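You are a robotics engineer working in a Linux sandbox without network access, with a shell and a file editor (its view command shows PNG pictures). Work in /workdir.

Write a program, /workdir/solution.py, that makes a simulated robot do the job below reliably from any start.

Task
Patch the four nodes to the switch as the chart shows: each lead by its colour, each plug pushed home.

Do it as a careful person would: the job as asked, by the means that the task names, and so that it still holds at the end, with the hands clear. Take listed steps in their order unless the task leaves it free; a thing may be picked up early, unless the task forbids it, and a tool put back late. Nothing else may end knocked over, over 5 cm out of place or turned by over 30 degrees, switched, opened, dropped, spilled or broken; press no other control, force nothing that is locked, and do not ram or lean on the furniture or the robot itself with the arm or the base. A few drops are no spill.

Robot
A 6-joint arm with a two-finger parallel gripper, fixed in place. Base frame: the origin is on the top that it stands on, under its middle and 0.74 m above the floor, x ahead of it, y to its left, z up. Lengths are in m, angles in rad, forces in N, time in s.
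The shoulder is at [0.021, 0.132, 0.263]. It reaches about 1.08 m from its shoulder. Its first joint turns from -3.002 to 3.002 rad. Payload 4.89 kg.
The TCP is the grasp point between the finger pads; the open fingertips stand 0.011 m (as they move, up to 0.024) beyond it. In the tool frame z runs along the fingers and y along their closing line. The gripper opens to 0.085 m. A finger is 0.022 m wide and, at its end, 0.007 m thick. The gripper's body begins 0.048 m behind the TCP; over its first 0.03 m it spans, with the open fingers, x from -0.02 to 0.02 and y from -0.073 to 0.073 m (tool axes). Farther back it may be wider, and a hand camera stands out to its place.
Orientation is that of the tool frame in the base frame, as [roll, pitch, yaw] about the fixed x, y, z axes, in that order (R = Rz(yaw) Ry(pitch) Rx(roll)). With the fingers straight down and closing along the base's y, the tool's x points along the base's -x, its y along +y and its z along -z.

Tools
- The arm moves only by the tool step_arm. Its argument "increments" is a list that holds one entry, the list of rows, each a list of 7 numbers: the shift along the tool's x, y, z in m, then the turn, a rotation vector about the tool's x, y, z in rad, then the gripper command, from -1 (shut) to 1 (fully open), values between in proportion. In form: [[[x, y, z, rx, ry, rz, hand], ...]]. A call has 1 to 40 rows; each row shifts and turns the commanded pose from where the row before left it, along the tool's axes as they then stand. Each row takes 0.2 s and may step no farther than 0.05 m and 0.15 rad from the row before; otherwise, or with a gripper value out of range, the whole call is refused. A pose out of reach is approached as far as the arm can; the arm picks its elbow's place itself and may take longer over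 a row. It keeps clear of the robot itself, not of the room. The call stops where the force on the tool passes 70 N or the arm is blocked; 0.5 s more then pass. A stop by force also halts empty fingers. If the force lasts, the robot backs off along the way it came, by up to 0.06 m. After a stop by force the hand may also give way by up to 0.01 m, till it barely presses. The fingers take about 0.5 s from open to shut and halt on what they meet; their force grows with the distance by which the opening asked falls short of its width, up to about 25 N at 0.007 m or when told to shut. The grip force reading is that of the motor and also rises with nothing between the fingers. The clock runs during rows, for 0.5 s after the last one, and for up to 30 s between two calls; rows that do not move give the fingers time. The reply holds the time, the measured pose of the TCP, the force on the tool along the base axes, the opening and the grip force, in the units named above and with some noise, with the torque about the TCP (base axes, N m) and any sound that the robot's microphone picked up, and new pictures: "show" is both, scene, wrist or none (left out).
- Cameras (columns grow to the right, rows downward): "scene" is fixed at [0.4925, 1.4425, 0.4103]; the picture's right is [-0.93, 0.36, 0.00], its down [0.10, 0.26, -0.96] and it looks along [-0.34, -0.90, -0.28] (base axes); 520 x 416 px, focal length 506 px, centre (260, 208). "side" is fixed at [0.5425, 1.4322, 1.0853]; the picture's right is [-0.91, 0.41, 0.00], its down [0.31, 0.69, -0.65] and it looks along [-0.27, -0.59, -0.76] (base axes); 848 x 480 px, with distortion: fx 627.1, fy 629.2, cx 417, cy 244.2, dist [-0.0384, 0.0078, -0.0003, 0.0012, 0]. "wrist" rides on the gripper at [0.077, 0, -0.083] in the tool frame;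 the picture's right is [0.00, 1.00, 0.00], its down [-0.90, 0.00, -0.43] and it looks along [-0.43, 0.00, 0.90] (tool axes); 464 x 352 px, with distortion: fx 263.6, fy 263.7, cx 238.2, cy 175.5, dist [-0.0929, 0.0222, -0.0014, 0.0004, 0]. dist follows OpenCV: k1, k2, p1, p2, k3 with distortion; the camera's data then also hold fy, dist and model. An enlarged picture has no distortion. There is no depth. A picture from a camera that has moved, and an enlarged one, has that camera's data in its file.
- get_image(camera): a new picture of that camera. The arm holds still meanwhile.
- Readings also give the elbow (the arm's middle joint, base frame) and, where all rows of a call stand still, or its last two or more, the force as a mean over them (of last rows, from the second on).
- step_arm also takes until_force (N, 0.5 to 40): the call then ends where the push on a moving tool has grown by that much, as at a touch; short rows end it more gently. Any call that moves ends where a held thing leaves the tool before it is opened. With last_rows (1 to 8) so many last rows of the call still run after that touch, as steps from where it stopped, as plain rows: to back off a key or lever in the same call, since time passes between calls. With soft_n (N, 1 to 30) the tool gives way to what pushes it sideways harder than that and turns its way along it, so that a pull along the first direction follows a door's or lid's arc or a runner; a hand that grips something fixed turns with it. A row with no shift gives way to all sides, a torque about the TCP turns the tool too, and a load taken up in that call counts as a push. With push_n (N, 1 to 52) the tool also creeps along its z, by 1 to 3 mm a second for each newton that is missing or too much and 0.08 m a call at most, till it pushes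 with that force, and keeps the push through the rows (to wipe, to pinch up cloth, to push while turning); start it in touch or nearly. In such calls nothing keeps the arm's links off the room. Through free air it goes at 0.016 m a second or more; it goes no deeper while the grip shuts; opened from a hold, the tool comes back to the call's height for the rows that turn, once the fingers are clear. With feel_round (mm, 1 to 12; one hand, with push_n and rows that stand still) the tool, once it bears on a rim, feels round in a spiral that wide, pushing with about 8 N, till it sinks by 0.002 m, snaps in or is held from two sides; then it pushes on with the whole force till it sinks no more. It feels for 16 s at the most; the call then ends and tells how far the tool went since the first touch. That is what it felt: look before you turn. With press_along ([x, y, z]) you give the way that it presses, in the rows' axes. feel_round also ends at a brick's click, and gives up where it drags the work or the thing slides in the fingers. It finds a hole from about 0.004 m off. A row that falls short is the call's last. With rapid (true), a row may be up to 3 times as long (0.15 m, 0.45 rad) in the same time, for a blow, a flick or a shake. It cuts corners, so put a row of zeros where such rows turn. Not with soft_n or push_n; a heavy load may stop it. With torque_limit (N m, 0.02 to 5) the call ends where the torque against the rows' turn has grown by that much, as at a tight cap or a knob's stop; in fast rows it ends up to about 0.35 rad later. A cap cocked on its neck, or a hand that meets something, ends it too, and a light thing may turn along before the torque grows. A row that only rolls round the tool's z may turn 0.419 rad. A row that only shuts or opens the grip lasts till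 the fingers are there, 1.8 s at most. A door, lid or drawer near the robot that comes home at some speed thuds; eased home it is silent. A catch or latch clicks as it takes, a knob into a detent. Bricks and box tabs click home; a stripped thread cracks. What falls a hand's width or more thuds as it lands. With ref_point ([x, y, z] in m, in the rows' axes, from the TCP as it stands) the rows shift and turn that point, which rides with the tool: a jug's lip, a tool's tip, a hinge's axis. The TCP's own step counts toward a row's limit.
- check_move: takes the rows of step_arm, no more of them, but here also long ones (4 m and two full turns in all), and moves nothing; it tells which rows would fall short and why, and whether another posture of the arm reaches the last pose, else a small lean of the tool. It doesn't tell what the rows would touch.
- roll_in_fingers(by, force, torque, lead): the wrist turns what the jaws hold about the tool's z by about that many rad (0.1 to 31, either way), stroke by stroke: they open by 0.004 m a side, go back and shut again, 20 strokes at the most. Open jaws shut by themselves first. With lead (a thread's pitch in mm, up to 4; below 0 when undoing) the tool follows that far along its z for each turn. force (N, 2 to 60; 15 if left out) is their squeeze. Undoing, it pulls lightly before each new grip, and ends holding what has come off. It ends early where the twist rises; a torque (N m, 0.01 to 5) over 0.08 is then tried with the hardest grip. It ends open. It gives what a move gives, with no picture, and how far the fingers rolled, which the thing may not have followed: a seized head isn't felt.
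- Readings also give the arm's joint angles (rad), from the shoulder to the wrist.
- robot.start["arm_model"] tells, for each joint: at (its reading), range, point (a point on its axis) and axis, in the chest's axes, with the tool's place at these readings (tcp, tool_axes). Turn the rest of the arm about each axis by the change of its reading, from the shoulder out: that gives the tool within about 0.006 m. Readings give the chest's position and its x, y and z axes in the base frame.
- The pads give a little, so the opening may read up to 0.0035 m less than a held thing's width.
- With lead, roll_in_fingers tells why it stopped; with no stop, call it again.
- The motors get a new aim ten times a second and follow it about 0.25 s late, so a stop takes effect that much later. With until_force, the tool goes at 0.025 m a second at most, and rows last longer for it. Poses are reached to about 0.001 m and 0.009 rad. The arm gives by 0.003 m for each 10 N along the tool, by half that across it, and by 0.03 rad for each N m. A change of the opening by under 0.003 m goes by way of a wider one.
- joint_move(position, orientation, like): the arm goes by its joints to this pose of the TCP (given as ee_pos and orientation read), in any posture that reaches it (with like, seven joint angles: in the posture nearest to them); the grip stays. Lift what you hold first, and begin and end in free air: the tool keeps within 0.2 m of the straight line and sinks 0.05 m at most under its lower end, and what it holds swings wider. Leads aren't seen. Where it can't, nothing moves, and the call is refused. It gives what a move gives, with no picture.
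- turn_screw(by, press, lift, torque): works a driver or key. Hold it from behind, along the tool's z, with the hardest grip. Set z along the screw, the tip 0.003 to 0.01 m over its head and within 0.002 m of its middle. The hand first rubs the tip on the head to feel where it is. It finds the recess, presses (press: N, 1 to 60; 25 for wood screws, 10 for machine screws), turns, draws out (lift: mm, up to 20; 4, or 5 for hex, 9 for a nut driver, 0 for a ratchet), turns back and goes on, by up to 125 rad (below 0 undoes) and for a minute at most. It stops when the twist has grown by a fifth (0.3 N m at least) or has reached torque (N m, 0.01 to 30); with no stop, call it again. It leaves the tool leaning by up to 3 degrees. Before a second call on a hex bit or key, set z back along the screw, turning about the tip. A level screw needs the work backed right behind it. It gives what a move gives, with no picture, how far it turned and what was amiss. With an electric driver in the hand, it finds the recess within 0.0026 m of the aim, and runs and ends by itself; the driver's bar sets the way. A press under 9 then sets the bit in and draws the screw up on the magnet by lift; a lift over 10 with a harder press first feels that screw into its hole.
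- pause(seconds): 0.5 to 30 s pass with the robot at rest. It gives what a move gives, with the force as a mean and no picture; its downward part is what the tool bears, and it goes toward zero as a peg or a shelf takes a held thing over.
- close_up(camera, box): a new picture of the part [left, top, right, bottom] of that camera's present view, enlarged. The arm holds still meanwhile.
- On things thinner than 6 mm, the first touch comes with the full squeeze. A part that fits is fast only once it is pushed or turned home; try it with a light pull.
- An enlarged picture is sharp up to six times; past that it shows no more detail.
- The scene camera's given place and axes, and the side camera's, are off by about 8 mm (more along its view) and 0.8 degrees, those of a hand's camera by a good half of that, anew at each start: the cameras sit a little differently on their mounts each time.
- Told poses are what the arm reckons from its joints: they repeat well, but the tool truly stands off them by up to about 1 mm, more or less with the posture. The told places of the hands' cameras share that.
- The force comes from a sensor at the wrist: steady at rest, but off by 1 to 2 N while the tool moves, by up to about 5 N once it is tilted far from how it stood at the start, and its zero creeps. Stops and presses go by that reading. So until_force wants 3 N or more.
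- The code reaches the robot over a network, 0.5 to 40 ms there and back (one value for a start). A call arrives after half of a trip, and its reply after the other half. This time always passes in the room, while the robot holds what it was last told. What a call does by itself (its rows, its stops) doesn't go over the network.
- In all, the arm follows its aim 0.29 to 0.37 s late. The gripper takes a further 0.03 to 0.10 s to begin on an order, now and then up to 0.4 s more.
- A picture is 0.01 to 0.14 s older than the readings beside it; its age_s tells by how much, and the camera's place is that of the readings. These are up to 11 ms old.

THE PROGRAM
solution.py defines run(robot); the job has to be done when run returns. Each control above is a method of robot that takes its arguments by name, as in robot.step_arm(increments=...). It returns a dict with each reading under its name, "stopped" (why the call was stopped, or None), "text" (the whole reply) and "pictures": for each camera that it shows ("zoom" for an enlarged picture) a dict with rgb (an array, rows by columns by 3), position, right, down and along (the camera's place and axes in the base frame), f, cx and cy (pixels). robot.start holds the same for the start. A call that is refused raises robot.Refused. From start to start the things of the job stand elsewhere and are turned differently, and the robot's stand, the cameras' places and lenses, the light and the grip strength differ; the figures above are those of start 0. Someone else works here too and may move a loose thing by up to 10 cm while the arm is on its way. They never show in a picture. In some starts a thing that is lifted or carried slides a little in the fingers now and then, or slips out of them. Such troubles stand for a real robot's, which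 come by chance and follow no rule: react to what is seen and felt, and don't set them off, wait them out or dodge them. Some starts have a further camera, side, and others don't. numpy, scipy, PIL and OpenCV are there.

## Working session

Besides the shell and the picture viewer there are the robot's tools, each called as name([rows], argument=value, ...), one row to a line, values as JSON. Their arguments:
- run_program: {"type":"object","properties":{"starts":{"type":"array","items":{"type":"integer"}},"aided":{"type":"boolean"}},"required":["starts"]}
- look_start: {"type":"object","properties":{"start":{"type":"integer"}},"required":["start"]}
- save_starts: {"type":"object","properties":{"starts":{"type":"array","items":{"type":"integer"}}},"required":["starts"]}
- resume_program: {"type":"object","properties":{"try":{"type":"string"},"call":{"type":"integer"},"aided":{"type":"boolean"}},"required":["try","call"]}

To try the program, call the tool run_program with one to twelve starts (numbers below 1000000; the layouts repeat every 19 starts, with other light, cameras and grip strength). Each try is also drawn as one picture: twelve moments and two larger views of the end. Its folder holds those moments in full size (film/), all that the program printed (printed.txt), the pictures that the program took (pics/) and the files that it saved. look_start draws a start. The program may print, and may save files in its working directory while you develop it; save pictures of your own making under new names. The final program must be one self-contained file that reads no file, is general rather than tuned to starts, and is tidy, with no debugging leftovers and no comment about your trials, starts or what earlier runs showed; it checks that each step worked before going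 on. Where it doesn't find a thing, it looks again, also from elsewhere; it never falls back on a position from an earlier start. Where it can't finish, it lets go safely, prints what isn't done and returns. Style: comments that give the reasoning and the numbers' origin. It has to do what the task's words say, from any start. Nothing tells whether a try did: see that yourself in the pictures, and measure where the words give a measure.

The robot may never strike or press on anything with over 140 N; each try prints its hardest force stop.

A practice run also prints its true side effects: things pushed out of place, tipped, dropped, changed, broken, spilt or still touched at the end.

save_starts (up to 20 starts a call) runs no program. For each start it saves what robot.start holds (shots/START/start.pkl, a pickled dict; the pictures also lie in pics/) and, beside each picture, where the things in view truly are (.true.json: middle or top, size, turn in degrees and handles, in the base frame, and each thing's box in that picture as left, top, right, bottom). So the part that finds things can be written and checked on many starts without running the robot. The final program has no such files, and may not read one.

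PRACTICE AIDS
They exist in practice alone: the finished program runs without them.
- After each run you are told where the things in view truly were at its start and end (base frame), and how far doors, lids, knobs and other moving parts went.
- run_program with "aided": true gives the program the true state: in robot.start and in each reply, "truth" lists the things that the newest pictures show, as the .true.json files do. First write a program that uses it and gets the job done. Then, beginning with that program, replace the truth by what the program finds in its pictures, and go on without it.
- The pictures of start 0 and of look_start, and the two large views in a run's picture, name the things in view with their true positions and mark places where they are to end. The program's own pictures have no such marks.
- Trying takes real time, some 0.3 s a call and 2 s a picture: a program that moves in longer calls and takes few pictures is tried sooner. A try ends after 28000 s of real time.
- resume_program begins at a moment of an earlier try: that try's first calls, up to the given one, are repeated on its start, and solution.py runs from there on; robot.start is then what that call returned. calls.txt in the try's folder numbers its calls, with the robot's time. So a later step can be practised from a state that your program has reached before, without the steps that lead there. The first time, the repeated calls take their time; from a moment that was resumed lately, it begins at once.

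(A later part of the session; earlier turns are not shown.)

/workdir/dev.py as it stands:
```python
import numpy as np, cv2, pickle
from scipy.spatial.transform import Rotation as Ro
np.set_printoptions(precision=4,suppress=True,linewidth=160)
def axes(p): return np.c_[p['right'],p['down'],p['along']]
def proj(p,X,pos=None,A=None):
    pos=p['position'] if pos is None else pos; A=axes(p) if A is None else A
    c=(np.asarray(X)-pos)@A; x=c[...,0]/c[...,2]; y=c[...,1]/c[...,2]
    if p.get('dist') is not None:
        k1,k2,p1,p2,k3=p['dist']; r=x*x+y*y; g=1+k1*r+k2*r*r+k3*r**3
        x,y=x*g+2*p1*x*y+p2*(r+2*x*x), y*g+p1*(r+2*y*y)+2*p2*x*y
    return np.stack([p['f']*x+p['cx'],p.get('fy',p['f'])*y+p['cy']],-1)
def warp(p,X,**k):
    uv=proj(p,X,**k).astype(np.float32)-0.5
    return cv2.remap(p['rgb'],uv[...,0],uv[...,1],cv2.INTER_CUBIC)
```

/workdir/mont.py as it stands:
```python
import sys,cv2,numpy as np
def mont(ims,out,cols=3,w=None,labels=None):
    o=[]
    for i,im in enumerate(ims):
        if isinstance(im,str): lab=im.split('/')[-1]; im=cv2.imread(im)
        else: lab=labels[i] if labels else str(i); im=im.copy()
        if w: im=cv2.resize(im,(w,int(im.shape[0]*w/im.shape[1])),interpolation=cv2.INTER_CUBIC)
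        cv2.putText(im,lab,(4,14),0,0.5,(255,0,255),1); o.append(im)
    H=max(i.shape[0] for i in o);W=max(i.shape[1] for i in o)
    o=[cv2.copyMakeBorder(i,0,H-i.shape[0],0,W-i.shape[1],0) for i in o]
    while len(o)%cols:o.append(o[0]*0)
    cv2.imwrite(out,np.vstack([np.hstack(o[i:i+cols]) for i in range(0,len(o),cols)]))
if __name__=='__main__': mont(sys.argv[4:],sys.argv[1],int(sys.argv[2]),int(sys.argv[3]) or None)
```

View /workdir/v/m.png

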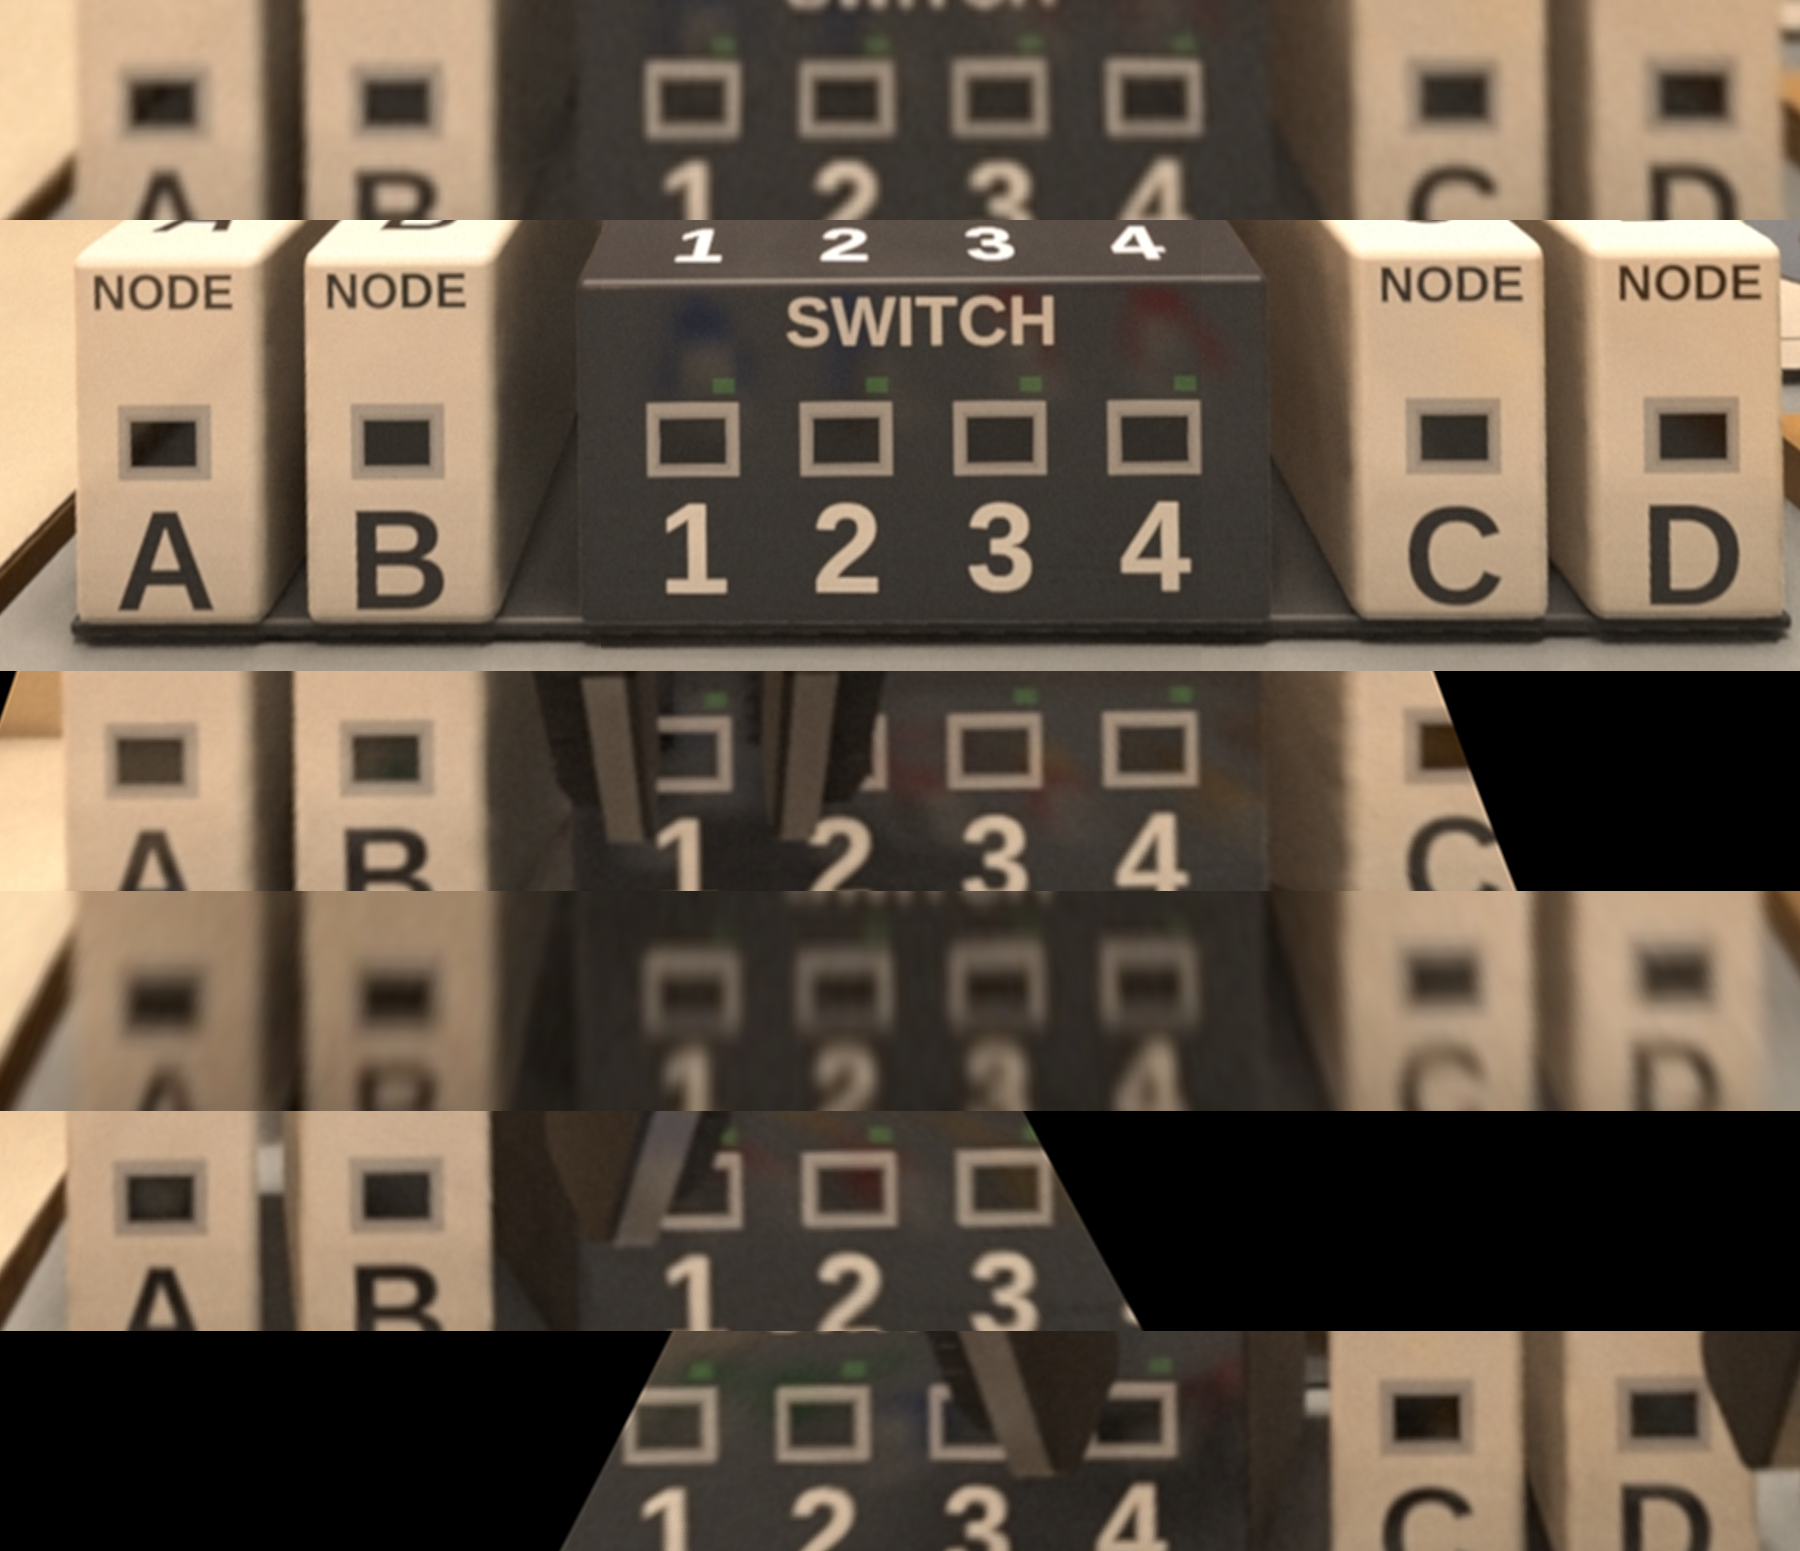

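```bash
cd /workdir; cat > ba0.py <<'EOF'
from dev import *
from scipy.optimize import least_squares
P=pickle.load(open('runs/005_start7/pics.pkl','rb')); Q=pickle.load(open('runs/004_start7/pics.pkl','rb'))
pics={**{'P'+k:v for k,v in P.items()},**{'Q'+k:v for k,v in Q.items()}}
Y=np.array([-.15,-.104,-.045,-.015,.015,.045,.104,.15])
s=0.0002
def tmpl(node):
    y,z=np.meshgrid(np.arange(-60,61)*s,np.arange(-47,48)*s)
    box=lambda a,b:np.clip((a-abs(y))/s+.5,0,1)*np.clip((b-abs(z))/s+.5,0,1)
    o,i=box(.0092,.0074),box(.0064,.0046)
    t=(1-.2*o-.55*i) if node else (o-i)
    return cv2.GaussianBlur(t.astype(np.float32),(0,0),2)
M0=np.array([[0,-.9025,-.43],[1,0,0],[0,-.43,.9025]]); M0=Ro.from_matrix(M0).as_matrix()
def cam(p,m):
    A=axes(p); return p['position']+A@m[:3], A@Ro.from_rotvec(m[3:6]).as_matrix()
m=np.zeros(6); ports=np.c_[np.full(8,.085),.74+Y,np.full(8,.041)]
for it in range(3):
    obs=[]
    for name,p in pics.items():
        pos,A=cam(p,m)
        for j in range(8):
            y,z=np.meshgrid(np.arange(-85,86)*s,-np.arange(-72,73)*s)
            X=ports[j]+np.stack([y*0,y,z],-1)
            uv=proj(p,X,pos,A); H,W=p['rgb'].shape[:2]
            if uv.min()<0 or uv[...,0].max()>W or uv[...,1].max()>H or ((ports[j]-pos)@A)[2]<0.03: continue
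            d=pos-ports[j]
            if d[0]/np.linalg.norm(d)<0.5: continue
            g=warp(p,X,pos=pos,A=A).astype(np.float32).mean(-1)
            c=cv2.matchTemplate(g,tmpl(abs(Y[j])>.06),cv2.TM_CCOEFF_NORMED); a,b=np.unravel_index(c.argmax(),c.shape)
            if c.max()<0.88 or not(0<a<c.shape[0]-1 and 0<b<c.shape[1]-1): continue
            da=.5*(c[a-1,b]-c[a+1,b])/(c[a-1,b]+c[a+1,b]-2*c[a,b]); db=.5*(c[a,b-1]-c[a,b+1])/(c[a,b-1]+c[a,b+1]-2*c[a,b])
            Xo=ports[j]+[0,(b+db-25)*s,-(a+da-25)*s]
            obs.append((name,j,proj(p,Xo,pos,A),c.max()))
    def res(v):
        r=[]
        for name,j,uv,_ in obs:
            p=pics[name];pos,A=cam(p,v[:6]); X=v[6:].reshape(8,3)[j]
            r+=list((proj(p,X,pos,A)-uv)/p['f']*np.linalg.norm(X-pos)/0.0002)
        return np.r_[r,v[:3]/.004,v[3:6]/.008]
    f=least_squares(res,np.r_[m,ports.ravel()],x_scale=.001,loss='soft_l1'); m=f.x[:6];ports=f.x[6:].reshape(8,3)
    print(len(obs),m,np.std(f.fun)*.2)
print(ports-[0,.74,0])
r=f.fun[:-6].reshape(-1,2)*.2
for n in sorted(set(o[0] for o in obs)):
    k=[i for i,o in enumerate(obs) if o[0]==n]; print(n,[obs[i][1] for i in k],r[k].mean(0),r[k].std(0),np.min([obs[i][3] for i in k]))
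pickle.dump((m,ports),open('ba0.pkl','wb'))
EOF
python3 ba0.py
```

```text
52 [ 0.002  -0.0023  0.0023 -0.0021  0.011   0.0089] 0.140451358764977
66 [ 0.0008 -0.0023  0.0023 -0.0015  0.0108  0.0089] 0.1475965031826612
66 [ 0.0008 -0.0023  0.0023 -0.0015  0.0108  0.0089] 0.14764072799767697
[[ 0.0885 -0.1492  0.0423]
 [ 0.0884 -0.1033  0.0423]
 [ 0.0887 -0.0451  0.0426]
 [ 0.0885 -0.0151  0.0425]
 [ 0.0886  0.0149  0.0426]
 [ 0.0886  0.0448  0.0426]
 [ 0.0888  0.1028  0.0425]
 [-1.7661  0.4956 -2.5834]]
Pc [0, 1, 4, 5] [0.0144 0.0022] [0.0934 0.117 ] 0.9814217
Pd [2, 3] [0.1953 0.1294] [0.1386 0.0594] 0.97895396
Pg [0, 1, 2, 3, 4, 5, 6] [0.0149 0.091 ] [0.065  0.0284] 0.94503665
Pgz0 [5, 6] [0.0397 0.1567] [0.0465 0.0038] 0.97407997
Pgz1 [2, 3, 4, 5] [-0.0048  0.0989] [0.0274 0.027 ] 0.97042644
Pgz2 [0, 1, 2] [0.0852 0.1115] [0.0427 0.0247] 0.97329116
Ph [6] [-0.0285  0.0754] [0. 0.] 0.9845786
Qa [0, 1, 6] [-0.0467 -0.2206] [0.1036 0.0873] 0.9595521
Qaz0 [0, 1, 6] [-0.1772  0.1483] [0.1956 0.0668] 0.95918864
Qaz1 [1, 2, 3, 4, 5, 6] [-0.0013  0.0716] [0.0268 0.0852] 0.9390686
Qb [0, 2, 3, 4, 5] [ 0.0767 -0.1615] [0.037  0.0514] 0.94918466
Qbz0 [0, 2, 3, 4, 5] [0.0635 0.0524] [0.0142 0.0378] 0.9464682
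Qc [2, 3, 4, 6] [-0.0093 -0.1248] [0.1566 0.0722] 0.96622676
Qd [0, 1, 3] [-0.5046  0.0176] [0.0594 0.0012] 0.9704992
Qe [3, 6] [0.0424 0.0896] [0.0495 0.0534] 0.9779487
Qg [0, 1, 2, 3, 4, 5, 6] [-0.0725 -0.2466] [0.0559 0.0482] 0.94330585
Qgz0 [1, 2, 3, 4, 5] [ 0.0099 -0.0937] [0.0569 0.0425] 0.97516876
```

```bash
cd /workdir; cat > t1.py <<'EOF'
from dev import *
P=pickle.load(open('runs/005_start7/pics.pkl','rb')); Q=pickle.load(open('runs/004_start7/pics.pkl','rb'))
m,ports=pickle.load(open('ba0.pkl','rb'))
def cam(p,m):
    A=axes(p); return p['position']+A@m[:3], A@Ro.from_rotvec(m[3:6]).as_matrix()
o=[]
def grid(im,u0,v0,s):
    im=im.copy()
    for u in range(-40,41,5):
        x=int(round((u/1000-u0)/s)); cv2.line(im,(x,0),(x,12),(255,255,255),1); cv2.putText(im,str(u),(x-8,24),0,.35,(255,255,255))
    for v in range(-40,41,5):
        y=int(round((v/1000-v0)/s)); cv2.line(im,(0,y),(12,y),(255,255,255),1); cv2.putText(im,str(v),(14,y+4),0,.35,(255,255,255))
    return im
s=0.00008
c=np.array([.193,.770,.006]); a=np.radians(184); d=np.array([np.cos(a),np.sin(a),0]); w=np.array([-d[1],d[0],0])
u,v=np.meshgrid(np.arange(-.036,.030,s),np.arange(-.011,.011,s))
for p,h in [(P['ez0'],.006),(P['ez0'],0.004),(Q['fz0'],0.006),(P['ez0'],0.)]:
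    pos,A=cam(p,m); o.append(grid(warp(p,c+u[...,None]*d+v[...,None]*w+[0,0,h],pos=pos,A=A),-.036,-.011,s))
for p,h in [(P['hz0'],.007),(P['hz0'],.0)]:
    pos,A=cam(p,m); o.append(grid(warp(p,c+u[...,None]*d+h*w-v[...,None]*np.array([0,0,1]),pos=pos,A=A),-.036,-.011,s))
from mont import mont
mont([i[:,:,::-1] for i in o],'v/m.png',2)
# fingers
p=P['fz0']; pos,A=cam(p,m); t,R=P['f']['pose']
for uv in [(182,179),(256,179),(172,343),(270,343),(216,179),(216,343),(147,213),(292,213)]:
    r=A@[(uv[0]-p['cx'])/p['f'],(uv[1]-p['cy'])/p['f'],1]; o_=R.T@(pos-t); r=R.T@r; print(uv,o_+r*(0.011-o_[0])/r[0])
print(o_,R.T@A)
EOF
python3 t1.py
```

```text
(182, 179) [ 0.011  -0.0055  0.021 ]
(256, 179) [0.011  0.0061 0.0208]
(172, 343) [ 0.011  -0.0053 -0.0133]
(270, 343) [ 0.011   0.0061 -0.0135]
(216, 179) [ 0.011  -0.0001  0.0209]
(216, 343) [ 0.011  -0.0002 -0.0134]
(147, 213) [ 0.011  -0.0102  0.0122]
(292, 213) [0.011  0.0109 0.0118]
[ 0.0777  0.0003 -0.0802] [[-0.0034 -0.9015 -0.4328]
 [ 0.9999 -0.0093  0.0113]
 [-0.0142 -0.4327  0.9014]]
```

View /workdir/v/m.png

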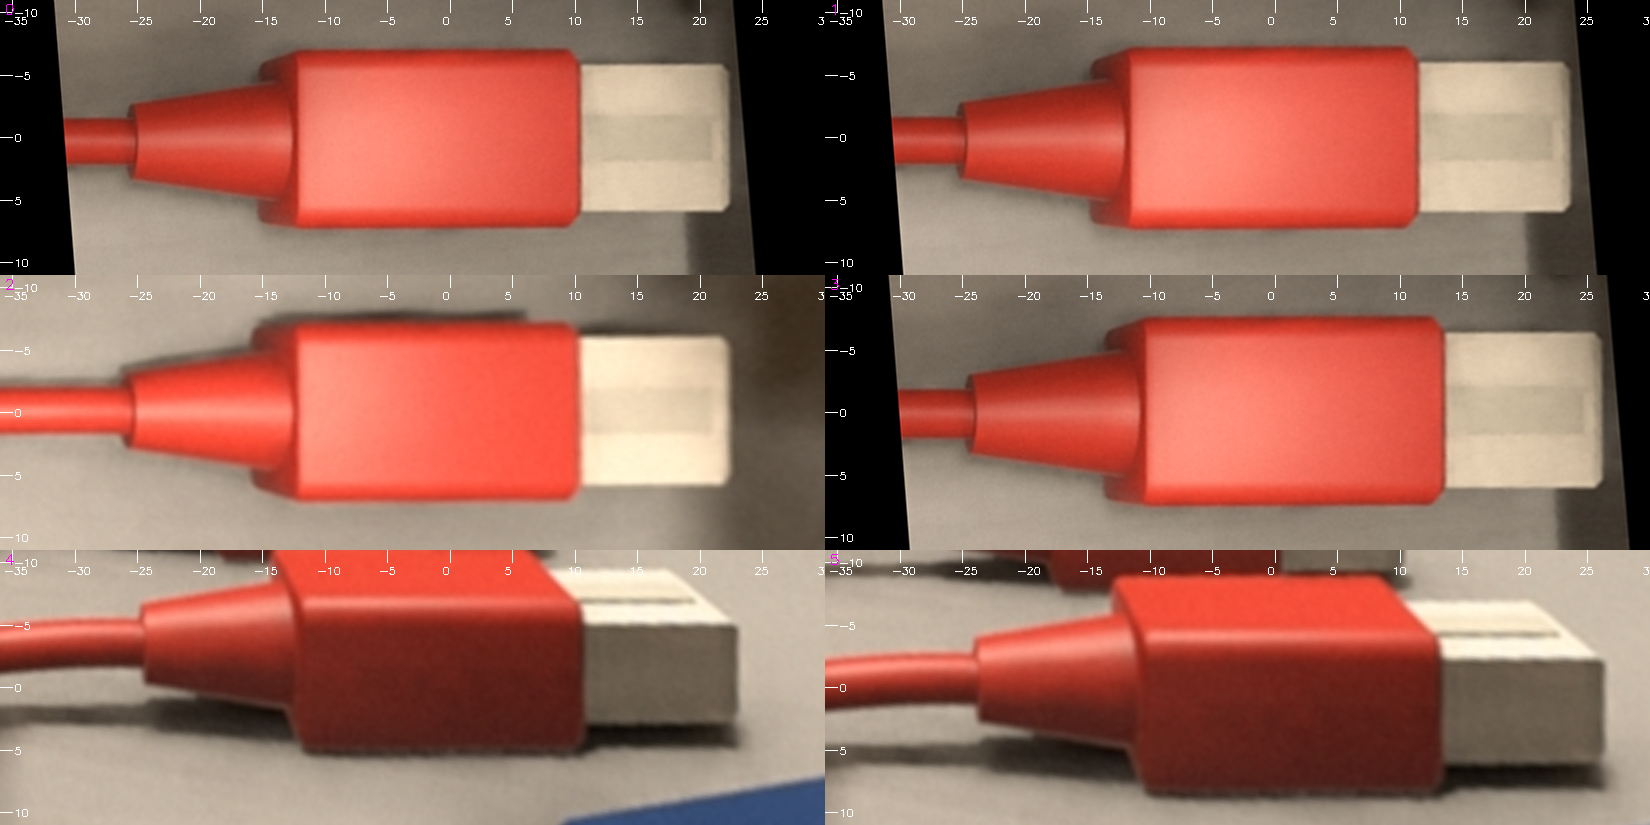

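```bash
cd /workdir; cat > exlib.py <<'EOF'
import numpy as np, pickle, json
from scipy.spatial.transform import Rotation as Ro
np.set_printoptions(precision=4,suppress=True,linewidth=160)
def pose(r): return np.array(r['ee_pos']), Ro.from_euler('xyz',r['orientation']).as_matrix()
def down(yaw,tilt=0.):
    x=np.array([np.cos(yaw),np.sin(yaw),0]); z=np.array([0,0,-1.]); R=np.c_[x,np.cross(z,x),z]
    return R@Ro.from_rotvec([0,-tilt,0]).as_matrix()
T=np.radians(15)
Y=dict(zip('AB1234CD',.74+np.array([-.149,-.103,-.045,-.015,.015,.045,.103,.149])))
def hand(w): return w/0.085*2-1
class X:
    def __init__(s,robot): s.robot=robot; s.r=robot.start; s.h=1; s.pics={}
    def go(s,p,R,h=None,step=0.045,rest=1,tag='',**kw):
        if h is not None: s.h=h
        p0,R0=pose(s.r); p=np.array(p)
        rv=Ro.from_matrix(R0.T@R).as_rotvec()
        n=int(max(1,np.ceil(np.linalg.norm(p-p0)/step),np.ceil(np.linalg.norm(rv)/0.14)))
        rows=[];Rc=R0
        for i in range(n):
            rows.append(list(Rc.T@(p-p0)/n)+list(rv/n)+[s.h]); Rc=Rc@Ro.from_rotvec(rv/n).as_matrix()
        rows+=[[0]*6+[s.h]]*rest
        r=s.r=s.robot.step_arm(increments=[rows],**kw)
        if tag: s.rep(tag,p,R)
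        return r
    def rep(s,tag,p=None,R=None):
        r=s.r; extra=[l for l in r['text'].split('\n') if l.split(':')[0] not in ('time','ee_pos','orientation','wrist_force','moment','gripper_width','grasp_force','joint angles','elbow','chest position','chest axes')]
        print(tag,r['stopped'],r['ee_pos'],'err',(pose(r)[0]-p)*1000 if p is not None else '',(Ro.from_matrix(pose(r)[1].T@R).as_rotvec()) if R is not None else '','F',r['wrist_force'],r['moment'],r['gripper_width'],r['grasp_force'],extra)
    def rel(s,d,h=None,n=1,rest=0,tag='',**kw):
        if h is not None: s.h=h
        R=pose(s.r)[1]
        s.r=s.robot.step_arm(increments=[[list(R.T@np.array(d)/n)+[0,0,0,s.h]]*n+[[0]*6+[s.h]]*rest],**kw)
        if tag: s.rep(tag)
    def truth(s,col=None,cams=('wrist',)):
        out={}
        for c in cams:
            r=s.robot.get_image(camera=c)
            for t in r['truth']:
                if 'plug' in t['name'] and (col is None or col in t['name']): out[tuple(t['centre'])]=t
        return sorted(out.values(),key=lambda t:t['centre'][1])
    def grasp_pose(s,c,yaw,u=-0.003):
        # yaw: direction in which the cable leaves the plug
        R=down(yaw,T); b=np.array([np.cos(yaw),np.sin(yaw),0])
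        return np.array(c)-u*b-R[:,2]*0.0185,R
EOF
cat > ex.py <<'EOF'
def run(robot):
    x=X(robot)
    x.go([0.2,0.6,0.3],down(-np.pi/2))
    x.go([0.2,0.65,0.2],down(0),tag='view')
    for i in range(3): x.rel([0,0,0],tag='zero')
    for i in range(3): x.rel([0,0.0003,0],tag='small')
    def pick(t):
        c=np.array(t['centre']); c[2]=.006
        p,R=x.grasp_pose(c,np.radians(t['yaw']-90))
        x.go(p+[0,0,.03],R,h=hand(.028),tag='above')
        x.go(p,R,step=.01,tag='down',show='wrist')
        x.rel([0,0,0],h=-1,rest=2,tag='shut',show='wrist')
        x.go(p+[0,0,.04],R,step=.02,tag='lift',show='wrist')
        print(x.truth(t['name']))
    def put(port,slow):
        p,R=x.grasp_pose([0.088+0.024,Y[port],0.042],0)
        x.go(p+[.012,0,0],R,step=.02,tag='front',show='wrist')
        x.go(p+[.003,0,0],R,step=.02,tag='front',show='wrist')
        robot.close_up(camera='wrist',box=[180,140,300,260])
        if slow:
            for i in range(11):
                x.rel([-.0015,0,0],rest=2,tag='in')
                if np.linalg.norm(x.r['wrist_force'])>20: break
        else:
            x.rel([-.02,0,0],n=10,until_force=20,tag='in')
        robot.close_up(camera='wrist',box=[180,140,300,260])
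        print(x.truth('green'))
        x.rel([.003,0,0],n=2,rest=2,until_force=6,tag='pull')
        x.rel([0,0,0],h=hand(.022),rest=2,tag='open',show='wrist')
        x.rel([0.005,0,.04],n=3,tag='up',show='wrist')
        x.go([0.17,0.67,0.16],down(0),show='both')
    L=x.truth('green'); print(L)
    pick(L[1]); put('1',True)
    L=x.truth('green'); print(L)
    pick(min(L,key=lambda t:t['centre'][2])); put('B',False)
    print(x.truth())
EOF
cat exlib.py ex.py > solution.py
```

```text
(no output)
```

run_program(starts=[7], aided=true)

```text
start 7: the program ran to its end; ended at 58 s after 48 calls; force stops 0; side effects: none; picture: runs/006_start7/film.png
truly, at the start (base frame, m): red patch lead middle [0.283, 0.798, 0.003]; red patch plug middle [0.193, 0.77, 0.006], turned 94.0 degrees; red patch plug middle [0.19, 0.813, 0.006], turned 94.0 degrees; green patch lead middle [0.3, 0.613, 0.003]; green patch plug middle [0.212, 0.582, 0.006], turned 96.0 degrees; green patch plug middle [0.207, 0.625, 0.006], turned 96.0 degrees; yellow patch lead middle [0.257, 0.871, 0.003]; yellow patch plug middle [0.165, 0.855, 0.006], turned 87.0 degrees; yellow patch plug middle [0.168, 0.898, 0.006], turned 87.0 degrees; blue patch lead middle [0.271, 0.687, 0.003]; blue patch plug middle [0.177, 0.684, 0.006], turned 78.0 degrees; blue patch plug middle [0.186, 0.727, 0.006], turned 78.0 degrees; patch rig middle [0.038, 0.74, 0.04], turned 90.0 degrees; orange t-shirt middle [0.127, 0.393, 0.03], its own corners (two of the hem, then the upper outer ends) [[0.162, 0.382, 0.002], [0.152, 0.324, 0.002], [0.171, 0.361, 0.023], [0.092, 0.393, 0.002]], the middle of its top edge [0.093, 0.329, 0.002], 21% lying open; patch chart middle [-0.098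, 0.76, 0.13], turned 91.0 degrees; yellow node module middle [0.178, 0.955, 0.031], turned 90.0 degrees
truly, at the end (base frame, m): red patch lead middle [0.283, 0.798, 0.003]; red patch plug middle [0.193, 0.77, 0.006], turned 94.0 degrees; red patch plug middle [0.19, 0.813, 0.006], turned 94.0 degrees; green patch lead middle [0.203, 0.665, 0.004]; green patch plug middle [0.11, 0.639, 0.006], turned 90.0 degrees; green patch plug middle [0.114, 0.697, 0.006], turned 90.0 degrees; yellow patch lead middle [0.257, 0.871, 0.003]; yellow patch plug middle [0.165, 0.855, 0.006], turned 87.0 degrees; yellow patch plug middle [0.168, 0.898, 0.006], turned 87.0 degrees; blue patch lead middle [0.271, 0.687, 0.003]; blue patch plug middle [0.177, 0.684, 0.006], turned 79.0 degrees; blue patch plug middle [0.186, 0.727, 0.006], turned 79.0 degrees; patch rig middle [0.037, 0.74, 0.04], turned 90.0 degrees; patch chart middle [-0.098, 0.76, 0.13], turned 91.0 degrees; orange t-shirt middle [0.127, 0.393, 0.03], its own corners (two of the hem, then the upper outer ends) [[0.162, 0.382, 0.002], [0.152, 0.324, 0.002], [0.171, 0.361, 0.023], [0.092, 0.393, 0.002]], the middle of its top edge [0.093, 0.329, 0.002], 21% lying open; yellow node module middle [0.178, 0.955, 0.031], turned 90.0 degrees
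llow a turn about the tool's z of: [4.887, -1.047]"]
in stopped in row 9: the force on the tool changed by as much as was asked; the commanded pose now lies on the row's line, as far along as the tool got [0.115, 0.637, 0.0618] err   F [-1.4, -1.9, 2.6] [-0.05, 0.07, 0.05] 0.0144 26.8 ["joints allow a turn about the tool's z of: [4.887, -1.047]", "stopped in row 9: the force on the tool changed by as much as was asked; the commanded pose now lies on the row's line, as far along as the tool got"]
[{'name': 'green patch plug', 'centre': [0.108, 0.637, 0.042], 'size': [0.014, 0.012, 0.048], 'yaw': 90.0, 'tilt': 91, 'foot_top_z': [0.035, 0.048]}, {'name': 'green patch plug', 'centre': [0.114, 0.697, 0.006], 'size': [0.014, 0.012, 0.048], 'yaw': 91.0, 'tilt': 90, 'foot_top_z': [0.0, 0.013]}]
pull None [0.1184, 0.6378, 0.0591] err   F [-0.3, -0.1, 0.5] [-0.01, -0.07, 0.0] 0.0144 26.4 ['mean force: [-0.19, 0.02, 0.43]', "joints allow a turn about the tool's z of: [4.887, -1.047]"]
open None [0.1184, 0.6378, 0.0591] err   F [-0.2, 0.2, 0.7] [-0.05, -0.05, 0.01] 0.0223 0.0 ['mean force: [-0.29, 0.1, 0.54]', "joints allow a turn about the tool's z of: [4.887, -1.047]"]
up None [0.1234, 0.6376, 0.0994] err   F [-0.2, 0.5, 0.1] [-0.08, -0.01, 0.0] 0.0223 0.0 ["joints allow a turn about the tool's z of: [4.887, -1.047]"]
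[{'name': 'green patch plug', 'centre': [0.11, 0.639, 0.006], 'size': [0.014, 0.012, 0.048], 'yaw': 90.0, 'tilt': 90, 'foot_top_z': [0.0, 0.013]}, {'name': 'blue patch plug', 'centre': [0.177, 0.684, 0.006], 'size': [0.014, 0.012, 0.048], 'yaw': 79.0, 'tilt': 90, 'foot_top_z': [0.0, 0.013]}, {'name': 'green patch plug', 'centre': [0.114, 0.697, 0.006], 'size': [0.014, 0.012, 0.048], 'yaw': 90.0, 'tilt': 90, 'foot_top_z': [0.0, 0.013]}, {'name': 'blue patch plug', 'centre': [0.186, 0.727, 0.006], 'size': [0.014, 0.012, 0.048], 'yaw': 79.0, 'tilt': 90, 'foot_top_z': [0.0, 0.013]}, {'name': 'red patch plug', 'centre': [0.193, 0.77, 0.006], 'size': [0.014, 0.012, 0.048], 'yaw': 94.0, 'tilt': 90, 'foot_top_z': [0.0, 0.013]}, {'name': 'red patch plug', 'centre': [0.19, 0.813, 0.006], 'size': [0.014, 0.012, 0.048], 'yaw': 94.0, 'tilt': 90, 'foot_top_z': [0.0, 0.013]}, {'name': 'yellow patch plug', 'centre': [0.165, 0.855, 0.006], 'size': [0.014, 0.012, 0.048], 'yaw': 87.0, 'tilt': 90, 'foot_top_z': [0.0, 0.013]}, {'name': 'yellow patch plug', 'centre': [0.168, 0.898, 0.006], 'size': [0.014, 0.012, 0.048], 'yaw': 87.0, 'tilt': 90, 'foot_top_z': [0.0, 0.013]}]
```

```bash
cd /workdir/runs/006_start7; sed 's/"joints allow[^"]*"//; s/.size.: \[[^]]*\], //g' printed.txt | cut -c1-260 | head -48; cd pics; python3 /workdir/mont.py /workdir/v/m.png 4 0 $(ls *.png | grep -v 000_ | head -12)
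```

```text
view None [0.1997, 0.6502, 0.2006] err [-0.3  0.2  0.6] [0.0056 0.002  0.002 ] F [0.6, 0.3, -0.1] [-0.05, 0.08, -0.01] 0.0852 0.0 []
zero None [0.1998, 0.6502, 0.2007] err   F [0.5, 0.4, 0.0] [-0.06, 0.06, 0.0] 0.0852 0.0 ['mean force: [0.54, 0.26, 0.14]', ]
zero None [0.1998, 0.6502, 0.2007] err   F [0.6, 0.1, 0.1] [-0.02, 0.08, 0.01] 0.0852 0.0 ['mean force: [0.58, 0.22, 0.11]', ]
zero None [0.1998, 0.6502, 0.2007] err   F [0.4, 0.2, 0.4] [-0.03, 0.04, 0.01] 0.0852 0.0 ['mean force: [0.57, 0.23, 0.16]', ]
small None [0.1998, 0.6502, 0.2007] err   F [0.6, 0.7, 0.5] [-0.1, 0.07, 0.0] 0.0852 0.0 []
small None [0.1998, 0.6502, 0.2007] err   F [0.6, 0.3, 0.1] [-0.05, 0.06, 0.0] 0.0852 0.1 []
small None [0.1998, 0.6502, 0.2007] err   F [0.5, 0.3, 0.1] [-0.05, 0.05, 0.01] 0.0852 0.0 []
[{'name': 'green patch plug', 'centre': [0.212, 0.582, 0.006], 'yaw': 96.0, 'tilt': 90, 'foot_top_z': [0.0, 0.013]}, {'name': 'green patch plug', 'centre': [0.207, 0.625, 0.006], 'yaw': 96.0, 'tilt': 90, 'foot_top_z': [0.0, 0.013]}]
above None [0.2151, 0.6261, 0.0535] err [ 0.3545  0.2859 -0.3696] [-0.0046 -0.0018 -0.0036] F [-0.1, 0.6, 0.4] [-0.08, -0.03, 0.02] 0.0276 0.1 []
down None [0.2141, 0.6264, 0.026] err [-0.6455  0.5859  2.1304] [ 0.0014 -0.0008  0.0032] F [-1.5, -1.4, 7.2] [-0.06, -0.05, 0.04] 0.0276 0.2 []
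shut None [0.2147, 0.6266, 0.0265] err   F [-0.4, -0.5, 6.6] [-0.02, -0.04, 0.0] 0.0144 27.0 ['mean force: [-0.54, -0.82, 6.73]', ]
lift None [0.2151, 0.6256, 0.0612] err [ 0.3545 -0.2141 -2.6696] [ 0.0014 -0.0018  0.0032] F [-0.5, 0.1, -0.2] [-0.02, -0.05, -0.02] 0.0144 26.5 []
[{'name': 'green patch plug', 'centre': [0.212, 0.582, 0.006], 'yaw': 96.0, 'tilt': 90, 'foot_top_z': [0.0, 0.013]}, {'name': 'green patch plug', 'centre': [0.207, 0.625, 0.041], 'yaw': 96.0, 'tilt': 90, 'foot_top_z': [0.035, 0.047]}]
front None [0.1312, 0.6952, 0.0599] err [-0.5882  0.2     0.0304] [ 0.0006  0.0002 -0.0039] F [0.1, 0.0, -0.1] [0.0, 0.03, 0.0] 0.0144 26.9 []
front None [0.1237, 0.6945, 0.0601] err [ 0.9118 -0.5     0.2304] [ 0.0006  0.0002 -0.0039] F [0.4, 0.2, 0.6] [-0.03, 0.04, 0.01] 0.0144 27.0 []
in None [0.1218, 0.695, 0.0598] err   F [0.5, 0.4, 0.2] [-0.05, 0.05, 0.01] 0.0144 26.8 ['mean force: [0.36, 0.21, 0.36]', ]
in None [0.1206, 0.6955, 0.0597] err   F [0.3, 0.2, 0.4] [-0.03, 0.01, -0.02] 0.0144 26.1 ['mean force: [0.4, 0.39, 0.35]', ]
in None [0.12, 0.6951, 0.0598] err   F [3.3, 0.9, 0.2] [-0.05, -0.07, -0.02] 0.0144 26.2 ['mean force: [2.91, 1.06, 0.3]', ]
in None [0.1199, 0.6953, 0.0599] err   F [5.7, 0.0, 0.3] [-0.09, -0.1, 0.02] 0.0144 27.0 ['mean force: [5.41, -0.04, 0.28]', ]
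in None [0.1197, 0.6953, 0.0602] err   F [10.1, 0.5, 0.0] [-0.06, -0.21, 0.01] 0.0144 27.0 ['mean force: [9.78, 0.61, -0.06]', ]
in None [0.1194, 0.6952, 0.0607] err   F [12.3, 0.7, -0.4] [-0.02, -0.35, 0.0] 0.0144 26.4 ['mean force: [12.14, 0.78, -0.55]', ]
in None [0.1193, 0.6954, 0.0608] err   F [15.4, -0.6, 0.8] [-0.04, -0.38, 0.03] 0.0144 27.3 ['mean force: [15.66, -0.83, 0.9]', ]
in None [0.1191, 0.6955, 0.061] err   F [20.2, -0.1, 0.3] [0.0, -0.48, 0.01] 0.0144 26.8 ['mean force: [19.97, -0.09, 0.11]', ]
[{'name': 'green patch plug', 'centre': [0.198, 0.58, 0.006], 'yaw': 148.0, 'tilt': 90, 'foot_top_z': [0.0, 0.013]}, {'name': 'green patch plug', 'centre': [0.112, 0.695, 0.041], 'yaw': 90.0, 'tilt': 89, 'foot_top_z': [0.034, 0.047]}]
pull None [0.1194, 0.6955, 0.0609] err   F [13.3, 0.6, 0.2] [-0.06, -0.26, 0.0] 0.0144 26.9 ['mean force: [13.6, 0.55, 0.1]', ]
open None [0.1197, 0.6955, 0.0609] err   F [0.0, 0.3, 0.2] [-0.03, 0.01, 0.0] 0.0223 0.0 ['mean force: [0.27, 0.31, 0.1]', ]
up None [0.1199, 0.6953, 0.0997] err   F [-0.2, 0.3, 0.1] [-0.04, -0.01, 0.0] 0.0223 0.0 []
[{'name': 'green patch plug', 'centre': [0.197, 0.58, 0.006], 'yaw': 149.0, 'tilt': 90, 'foot_top_z': [0.0, 0.013]}, {'name': 'green patch plug', 'centre': [0.113, 0.697, 0.006], 'yaw': 98.0, 'tilt': 89, 'foot_top_z': [0.0, 0.013]}]
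above None [0.2018, 0.5865, 0.0538] err [ 0.7888 -0.1757 -0.0696] [ 0.0044  0.0002 -0.0046] F [-0.3, 0.4, 0.4] [-0.06, -0.05, 0.03] 0.0283 0.0 []
down None [0.2006, 0.587, 0.0259] err [-0.4112  0.3243  2.0304] [ 0.0024  0.0022 -0.0046] F [-0.4, -1.9, 6.9] [0.02, 0.11, 0.02] 0.0283 0.6 []
shut None [0.2002, 0.5874, 0.0268] err   F [-1.6, -0.8, 8.5] [0.03, 0.01, 0.02] 0.0144 26.6 ['mean force: [-1.36, -0.71, 8.33]', ]
lift None [0.2007, 0.5864, 0.0613] err [-0.3112 -0.2757 -2.5696] [ 0.0024  0.0022 -0.0046] F [-0.1, 0.5, -0.1] [-0.08, -0.02, 0.0] 0.0144 26.5 []
[{'name': 'green patch plug', 'centre': [0.197, 0.58, 0.041], 'yaw': 148.0, 'tilt': 90, 'foot_top_z': [0.035, 0.047]}, {'name': 'green patch plug', 'centre': [0.113, 0.697, 0.006], 'yaw': 98.0, 'tilt': 89, 'foot_top_z': [0.0, 0.013]}]
front None [0.1333, 0.6352, 0.0607] err [ 1.5118 -1.8     0.8304] [0.0006 0.0062 0.0154] F [0.2, -0.2, 0.1] [0.04, 0.03, -0.01] 0.0144 26.5 []
front None [0.1216, 0.6369, 0.0596] err [-1.1882 -0.1    -0.2696] [-0.0079 -0.0018 -0.001 ] F [0.8, -0.3, -0.1] [0.05, 0.13, 0.01] 0.0144 26.7 []
in stopped in row 9: the force on the tool changed by as much as was asked; the commanded pose now lies on the row's line, as far along as the tool got [0.115, 0.637, 0.0618] err   F [-1.4, -1.9, 2.6] [-0.05, 0.07, 0.05] 0.0144 26.8 [, "stopped in row 9: the f
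[{'name': 'green patch plug', 'centre': [0.108, 0.637, 0.042], 'yaw': 90.0, 'tilt': 91, 'foot_top_z': [0.035, 0.048]}, {'name': 'green patch plug', 'centre': [0.114, 0.697, 0.006], 'yaw': 91.0, 'tilt': 90, 'foot_top_z': [0.0, 0.013]}]
pull None [0.1184, 0.6378, 0.0591] err   F [-0.3, -0.1, 0.5] [-0.01, -0.07, 0.0] 0.0144 26.4 ['mean force: [-0.19, 0.02, 0.43]', ]
open None [0.1184, 0.6378, 0.0591] err   F [-0.2, 0.2, 0.7] [-0.05, -0.05, 0.01] 0.0223 0.0 ['mean force: [-0.29, 0.1, 0.54]', ]
up None [0.1234, 0.6376, 0.0994] err   F [-0.2, 0.5, 0.1] [-0.08, -0.01, 0.0] 0.0223 0.0 []
[{'name': 'green patch plug', 'centre': [0.11, 0.639, 0.006], 'yaw': 90.0, 'tilt': 90, 'foot_top_z': [0.0, 0.013]}, {'name': 'blue patch plug', 'centre': [0.177, 0.684, 0.006], 'yaw': 79.0, 'tilt': 90, 'foot_top_z': [0.0, 0.013]}, {'name': 'green patch plug', 
```

View /workdir/v/m.png

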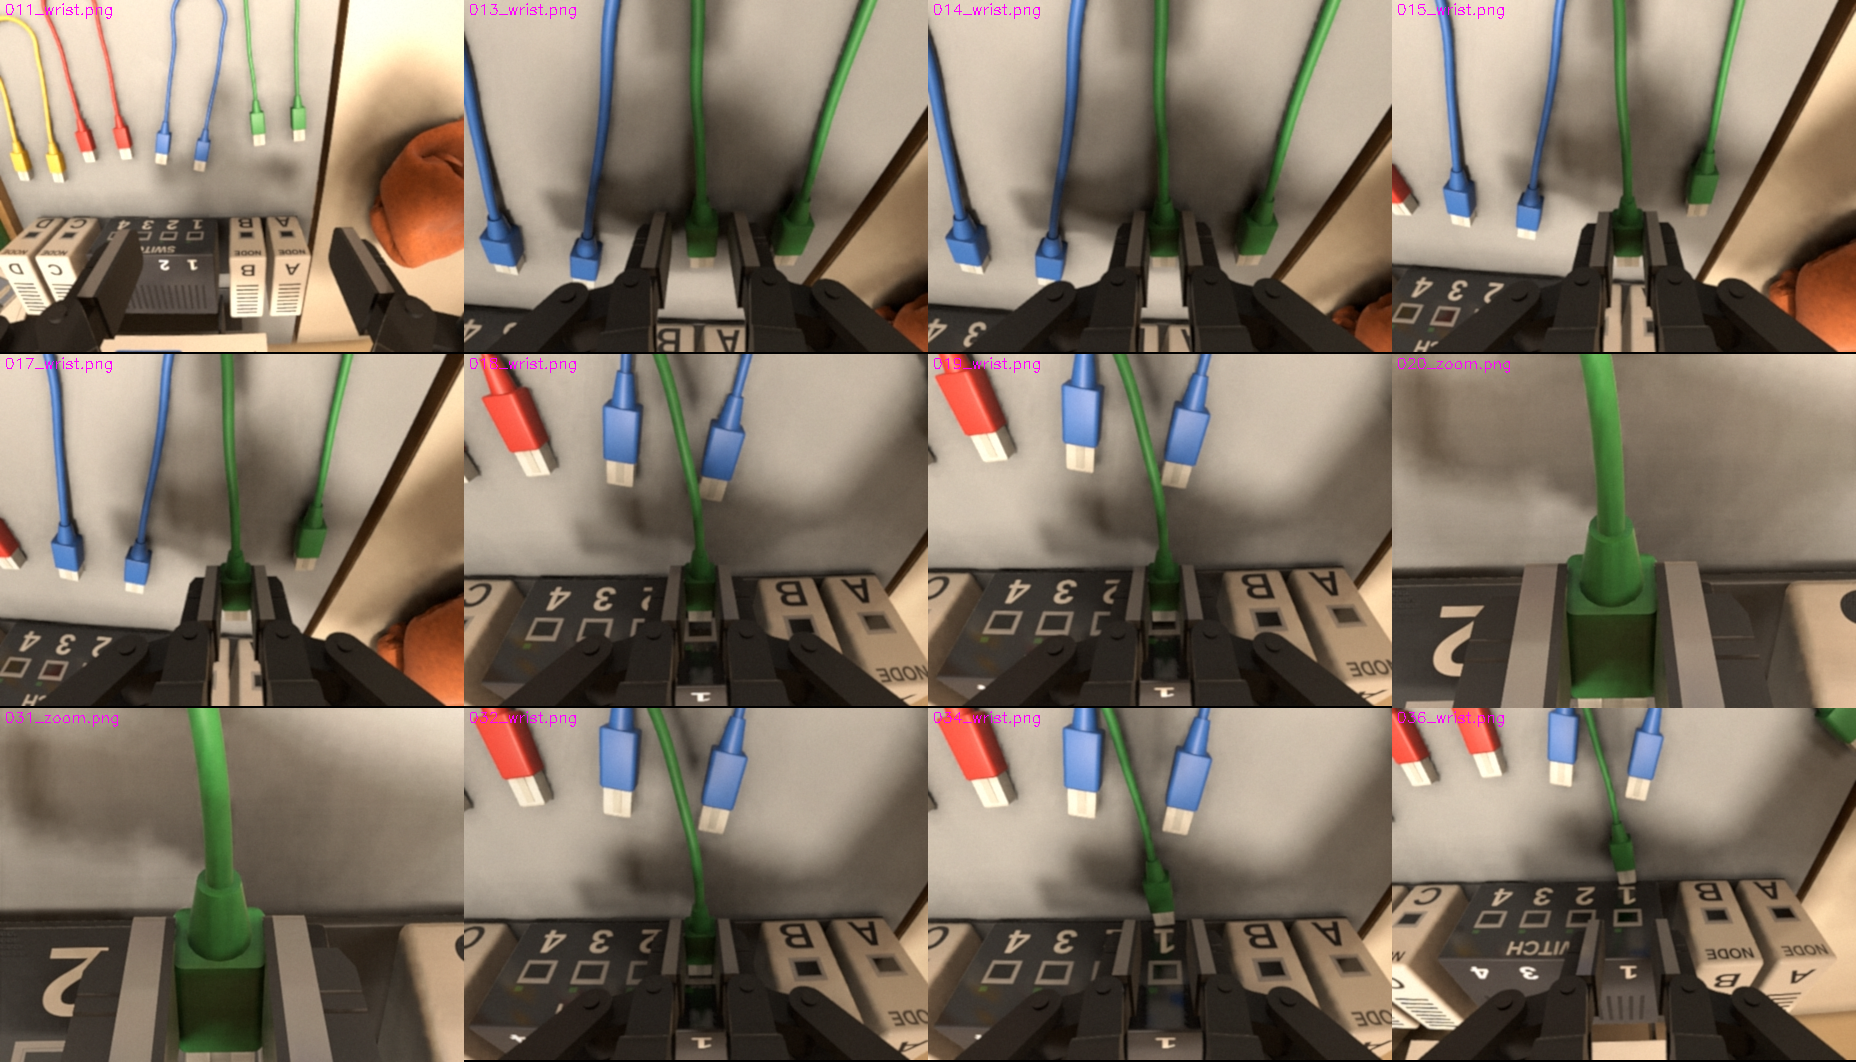

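```bash
cd /workdir; python3 - <<'EOF'
s=open('exlib.py').read()
s=s.replace("s.h=1; s.pics={}","s.h=1; s.pics={}; s.c=pose(s.r)")
s=s.replace("p0,R0=pose(s.r); p=np.array(p)","p0,R0=s.c; p=np.array(p); s.c=(p,R)")
s=s.replace("        if tag: s.rep(tag,p,R)\n","        if r['stopped'] or 'push_n' in kw: s.c=pose(r)\n        if tag: s.rep(tag,p,R)\n")
s=s.replace("""        R=pose(s.r)[1]
""","""        R=s.c[1]; s.c=(s.c[0]+d,R)
""")
s=s.replace("        if tag: s.rep(tag)\n","        if s.r['stopped'] or 'push_n' in kw: s.c=pose(s.r)\n        if tag: s.rep(tag,*s.c)\n")
s=s.replace("'chest axes')]","'chest axes','mean force',\"joints allow a turn about the tool's z of\")]")
s=s.replace("R[:,2]*0.0185","R[:,2]*0.0215")
s=s.replace("        return sorted(out.values()","        for t in out.values(): t.pop('size'); t.pop('foot_top_z'); t['name']=t['name'].split()[0]\n        return sorted(out.values()")
open('exlib.py','w').write(s)
EOF
cat > ex.py <<'EOF'
def run(robot):
    x=X(robot)
    x.go([0.2,0.6,0.3],down(-np.pi/2))
    x.go([0.2,0.65,0.2],down(0),tag='view')
    def pick(t):
        c=np.array(t['centre']); c[2]=.006
        p,R=x.grasp_pose(c,np.radians(t['yaw']-90))
        x.go(p+[0,0,.03],R,h=hand(.028),tag='above')
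        x.go(p,R,step=.01,tag='down')
        x.rel([0,0,0],h=-1,rest=2,tag='shut')
        dz=pose(x.r)[0][2]-p[2]
        x.go(p+[0,0,.04],R,step=.02,tag='lift')
        return dz
    def put(port,slow,dz,off=(0,0,0)):
        p,R=x.grasp_pose([0.088+0.024,Y[port],0.0423+dz],0); p=p+off
        x.go(p+[.012,0,0],R,step=.02,tag='front')
        x.go(p+[.003,0,0],R,step=.02,tag='front')
        if slow:
            for i in range(18):
                x.rel([-.0015,0,0],rest=2,tag='in')
                if np.linalg.norm(x.r['wrist_force'])>25: break
        else:
            x.rel([0,0,0],n=2,push_n=20,feel_round=3,press_along=list(R.T@[-1,0,0]),tag='feel')
        robot.close_up(camera='wrist',box=[180,180,300,300])
        print(x.truth('green'))
        x.c=(x.c[0],R)
        q=pose(x.r)[0]
        for i in range(6):
            x.rel([.0015,0,0],rest=2,tag='pull')
            if x.r['wrist_force'][0]<-5: x.rel([-.003,0,0]); break
        x.rel([0,0,0],h=hand(.022),rest=2,tag='open',show='wrist')
        x.rel([0.005,0,.04],n=3,tag='up',show='wrist')
        x.go([0.17,0.67,0.16],down(0),show='both')
    L=x.truth('green'); print(L)
    put('1',True,pick(L[1]))
    L=x.truth('green'); print(L)
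    put('B',False,pick(min(L,key=lambda t:t['centre'][1])),(0,.001,-.001))
    print(x.truth('green'))
EOF
cat exlib.py ex.py > solution.py
```

```text
(no output)
```

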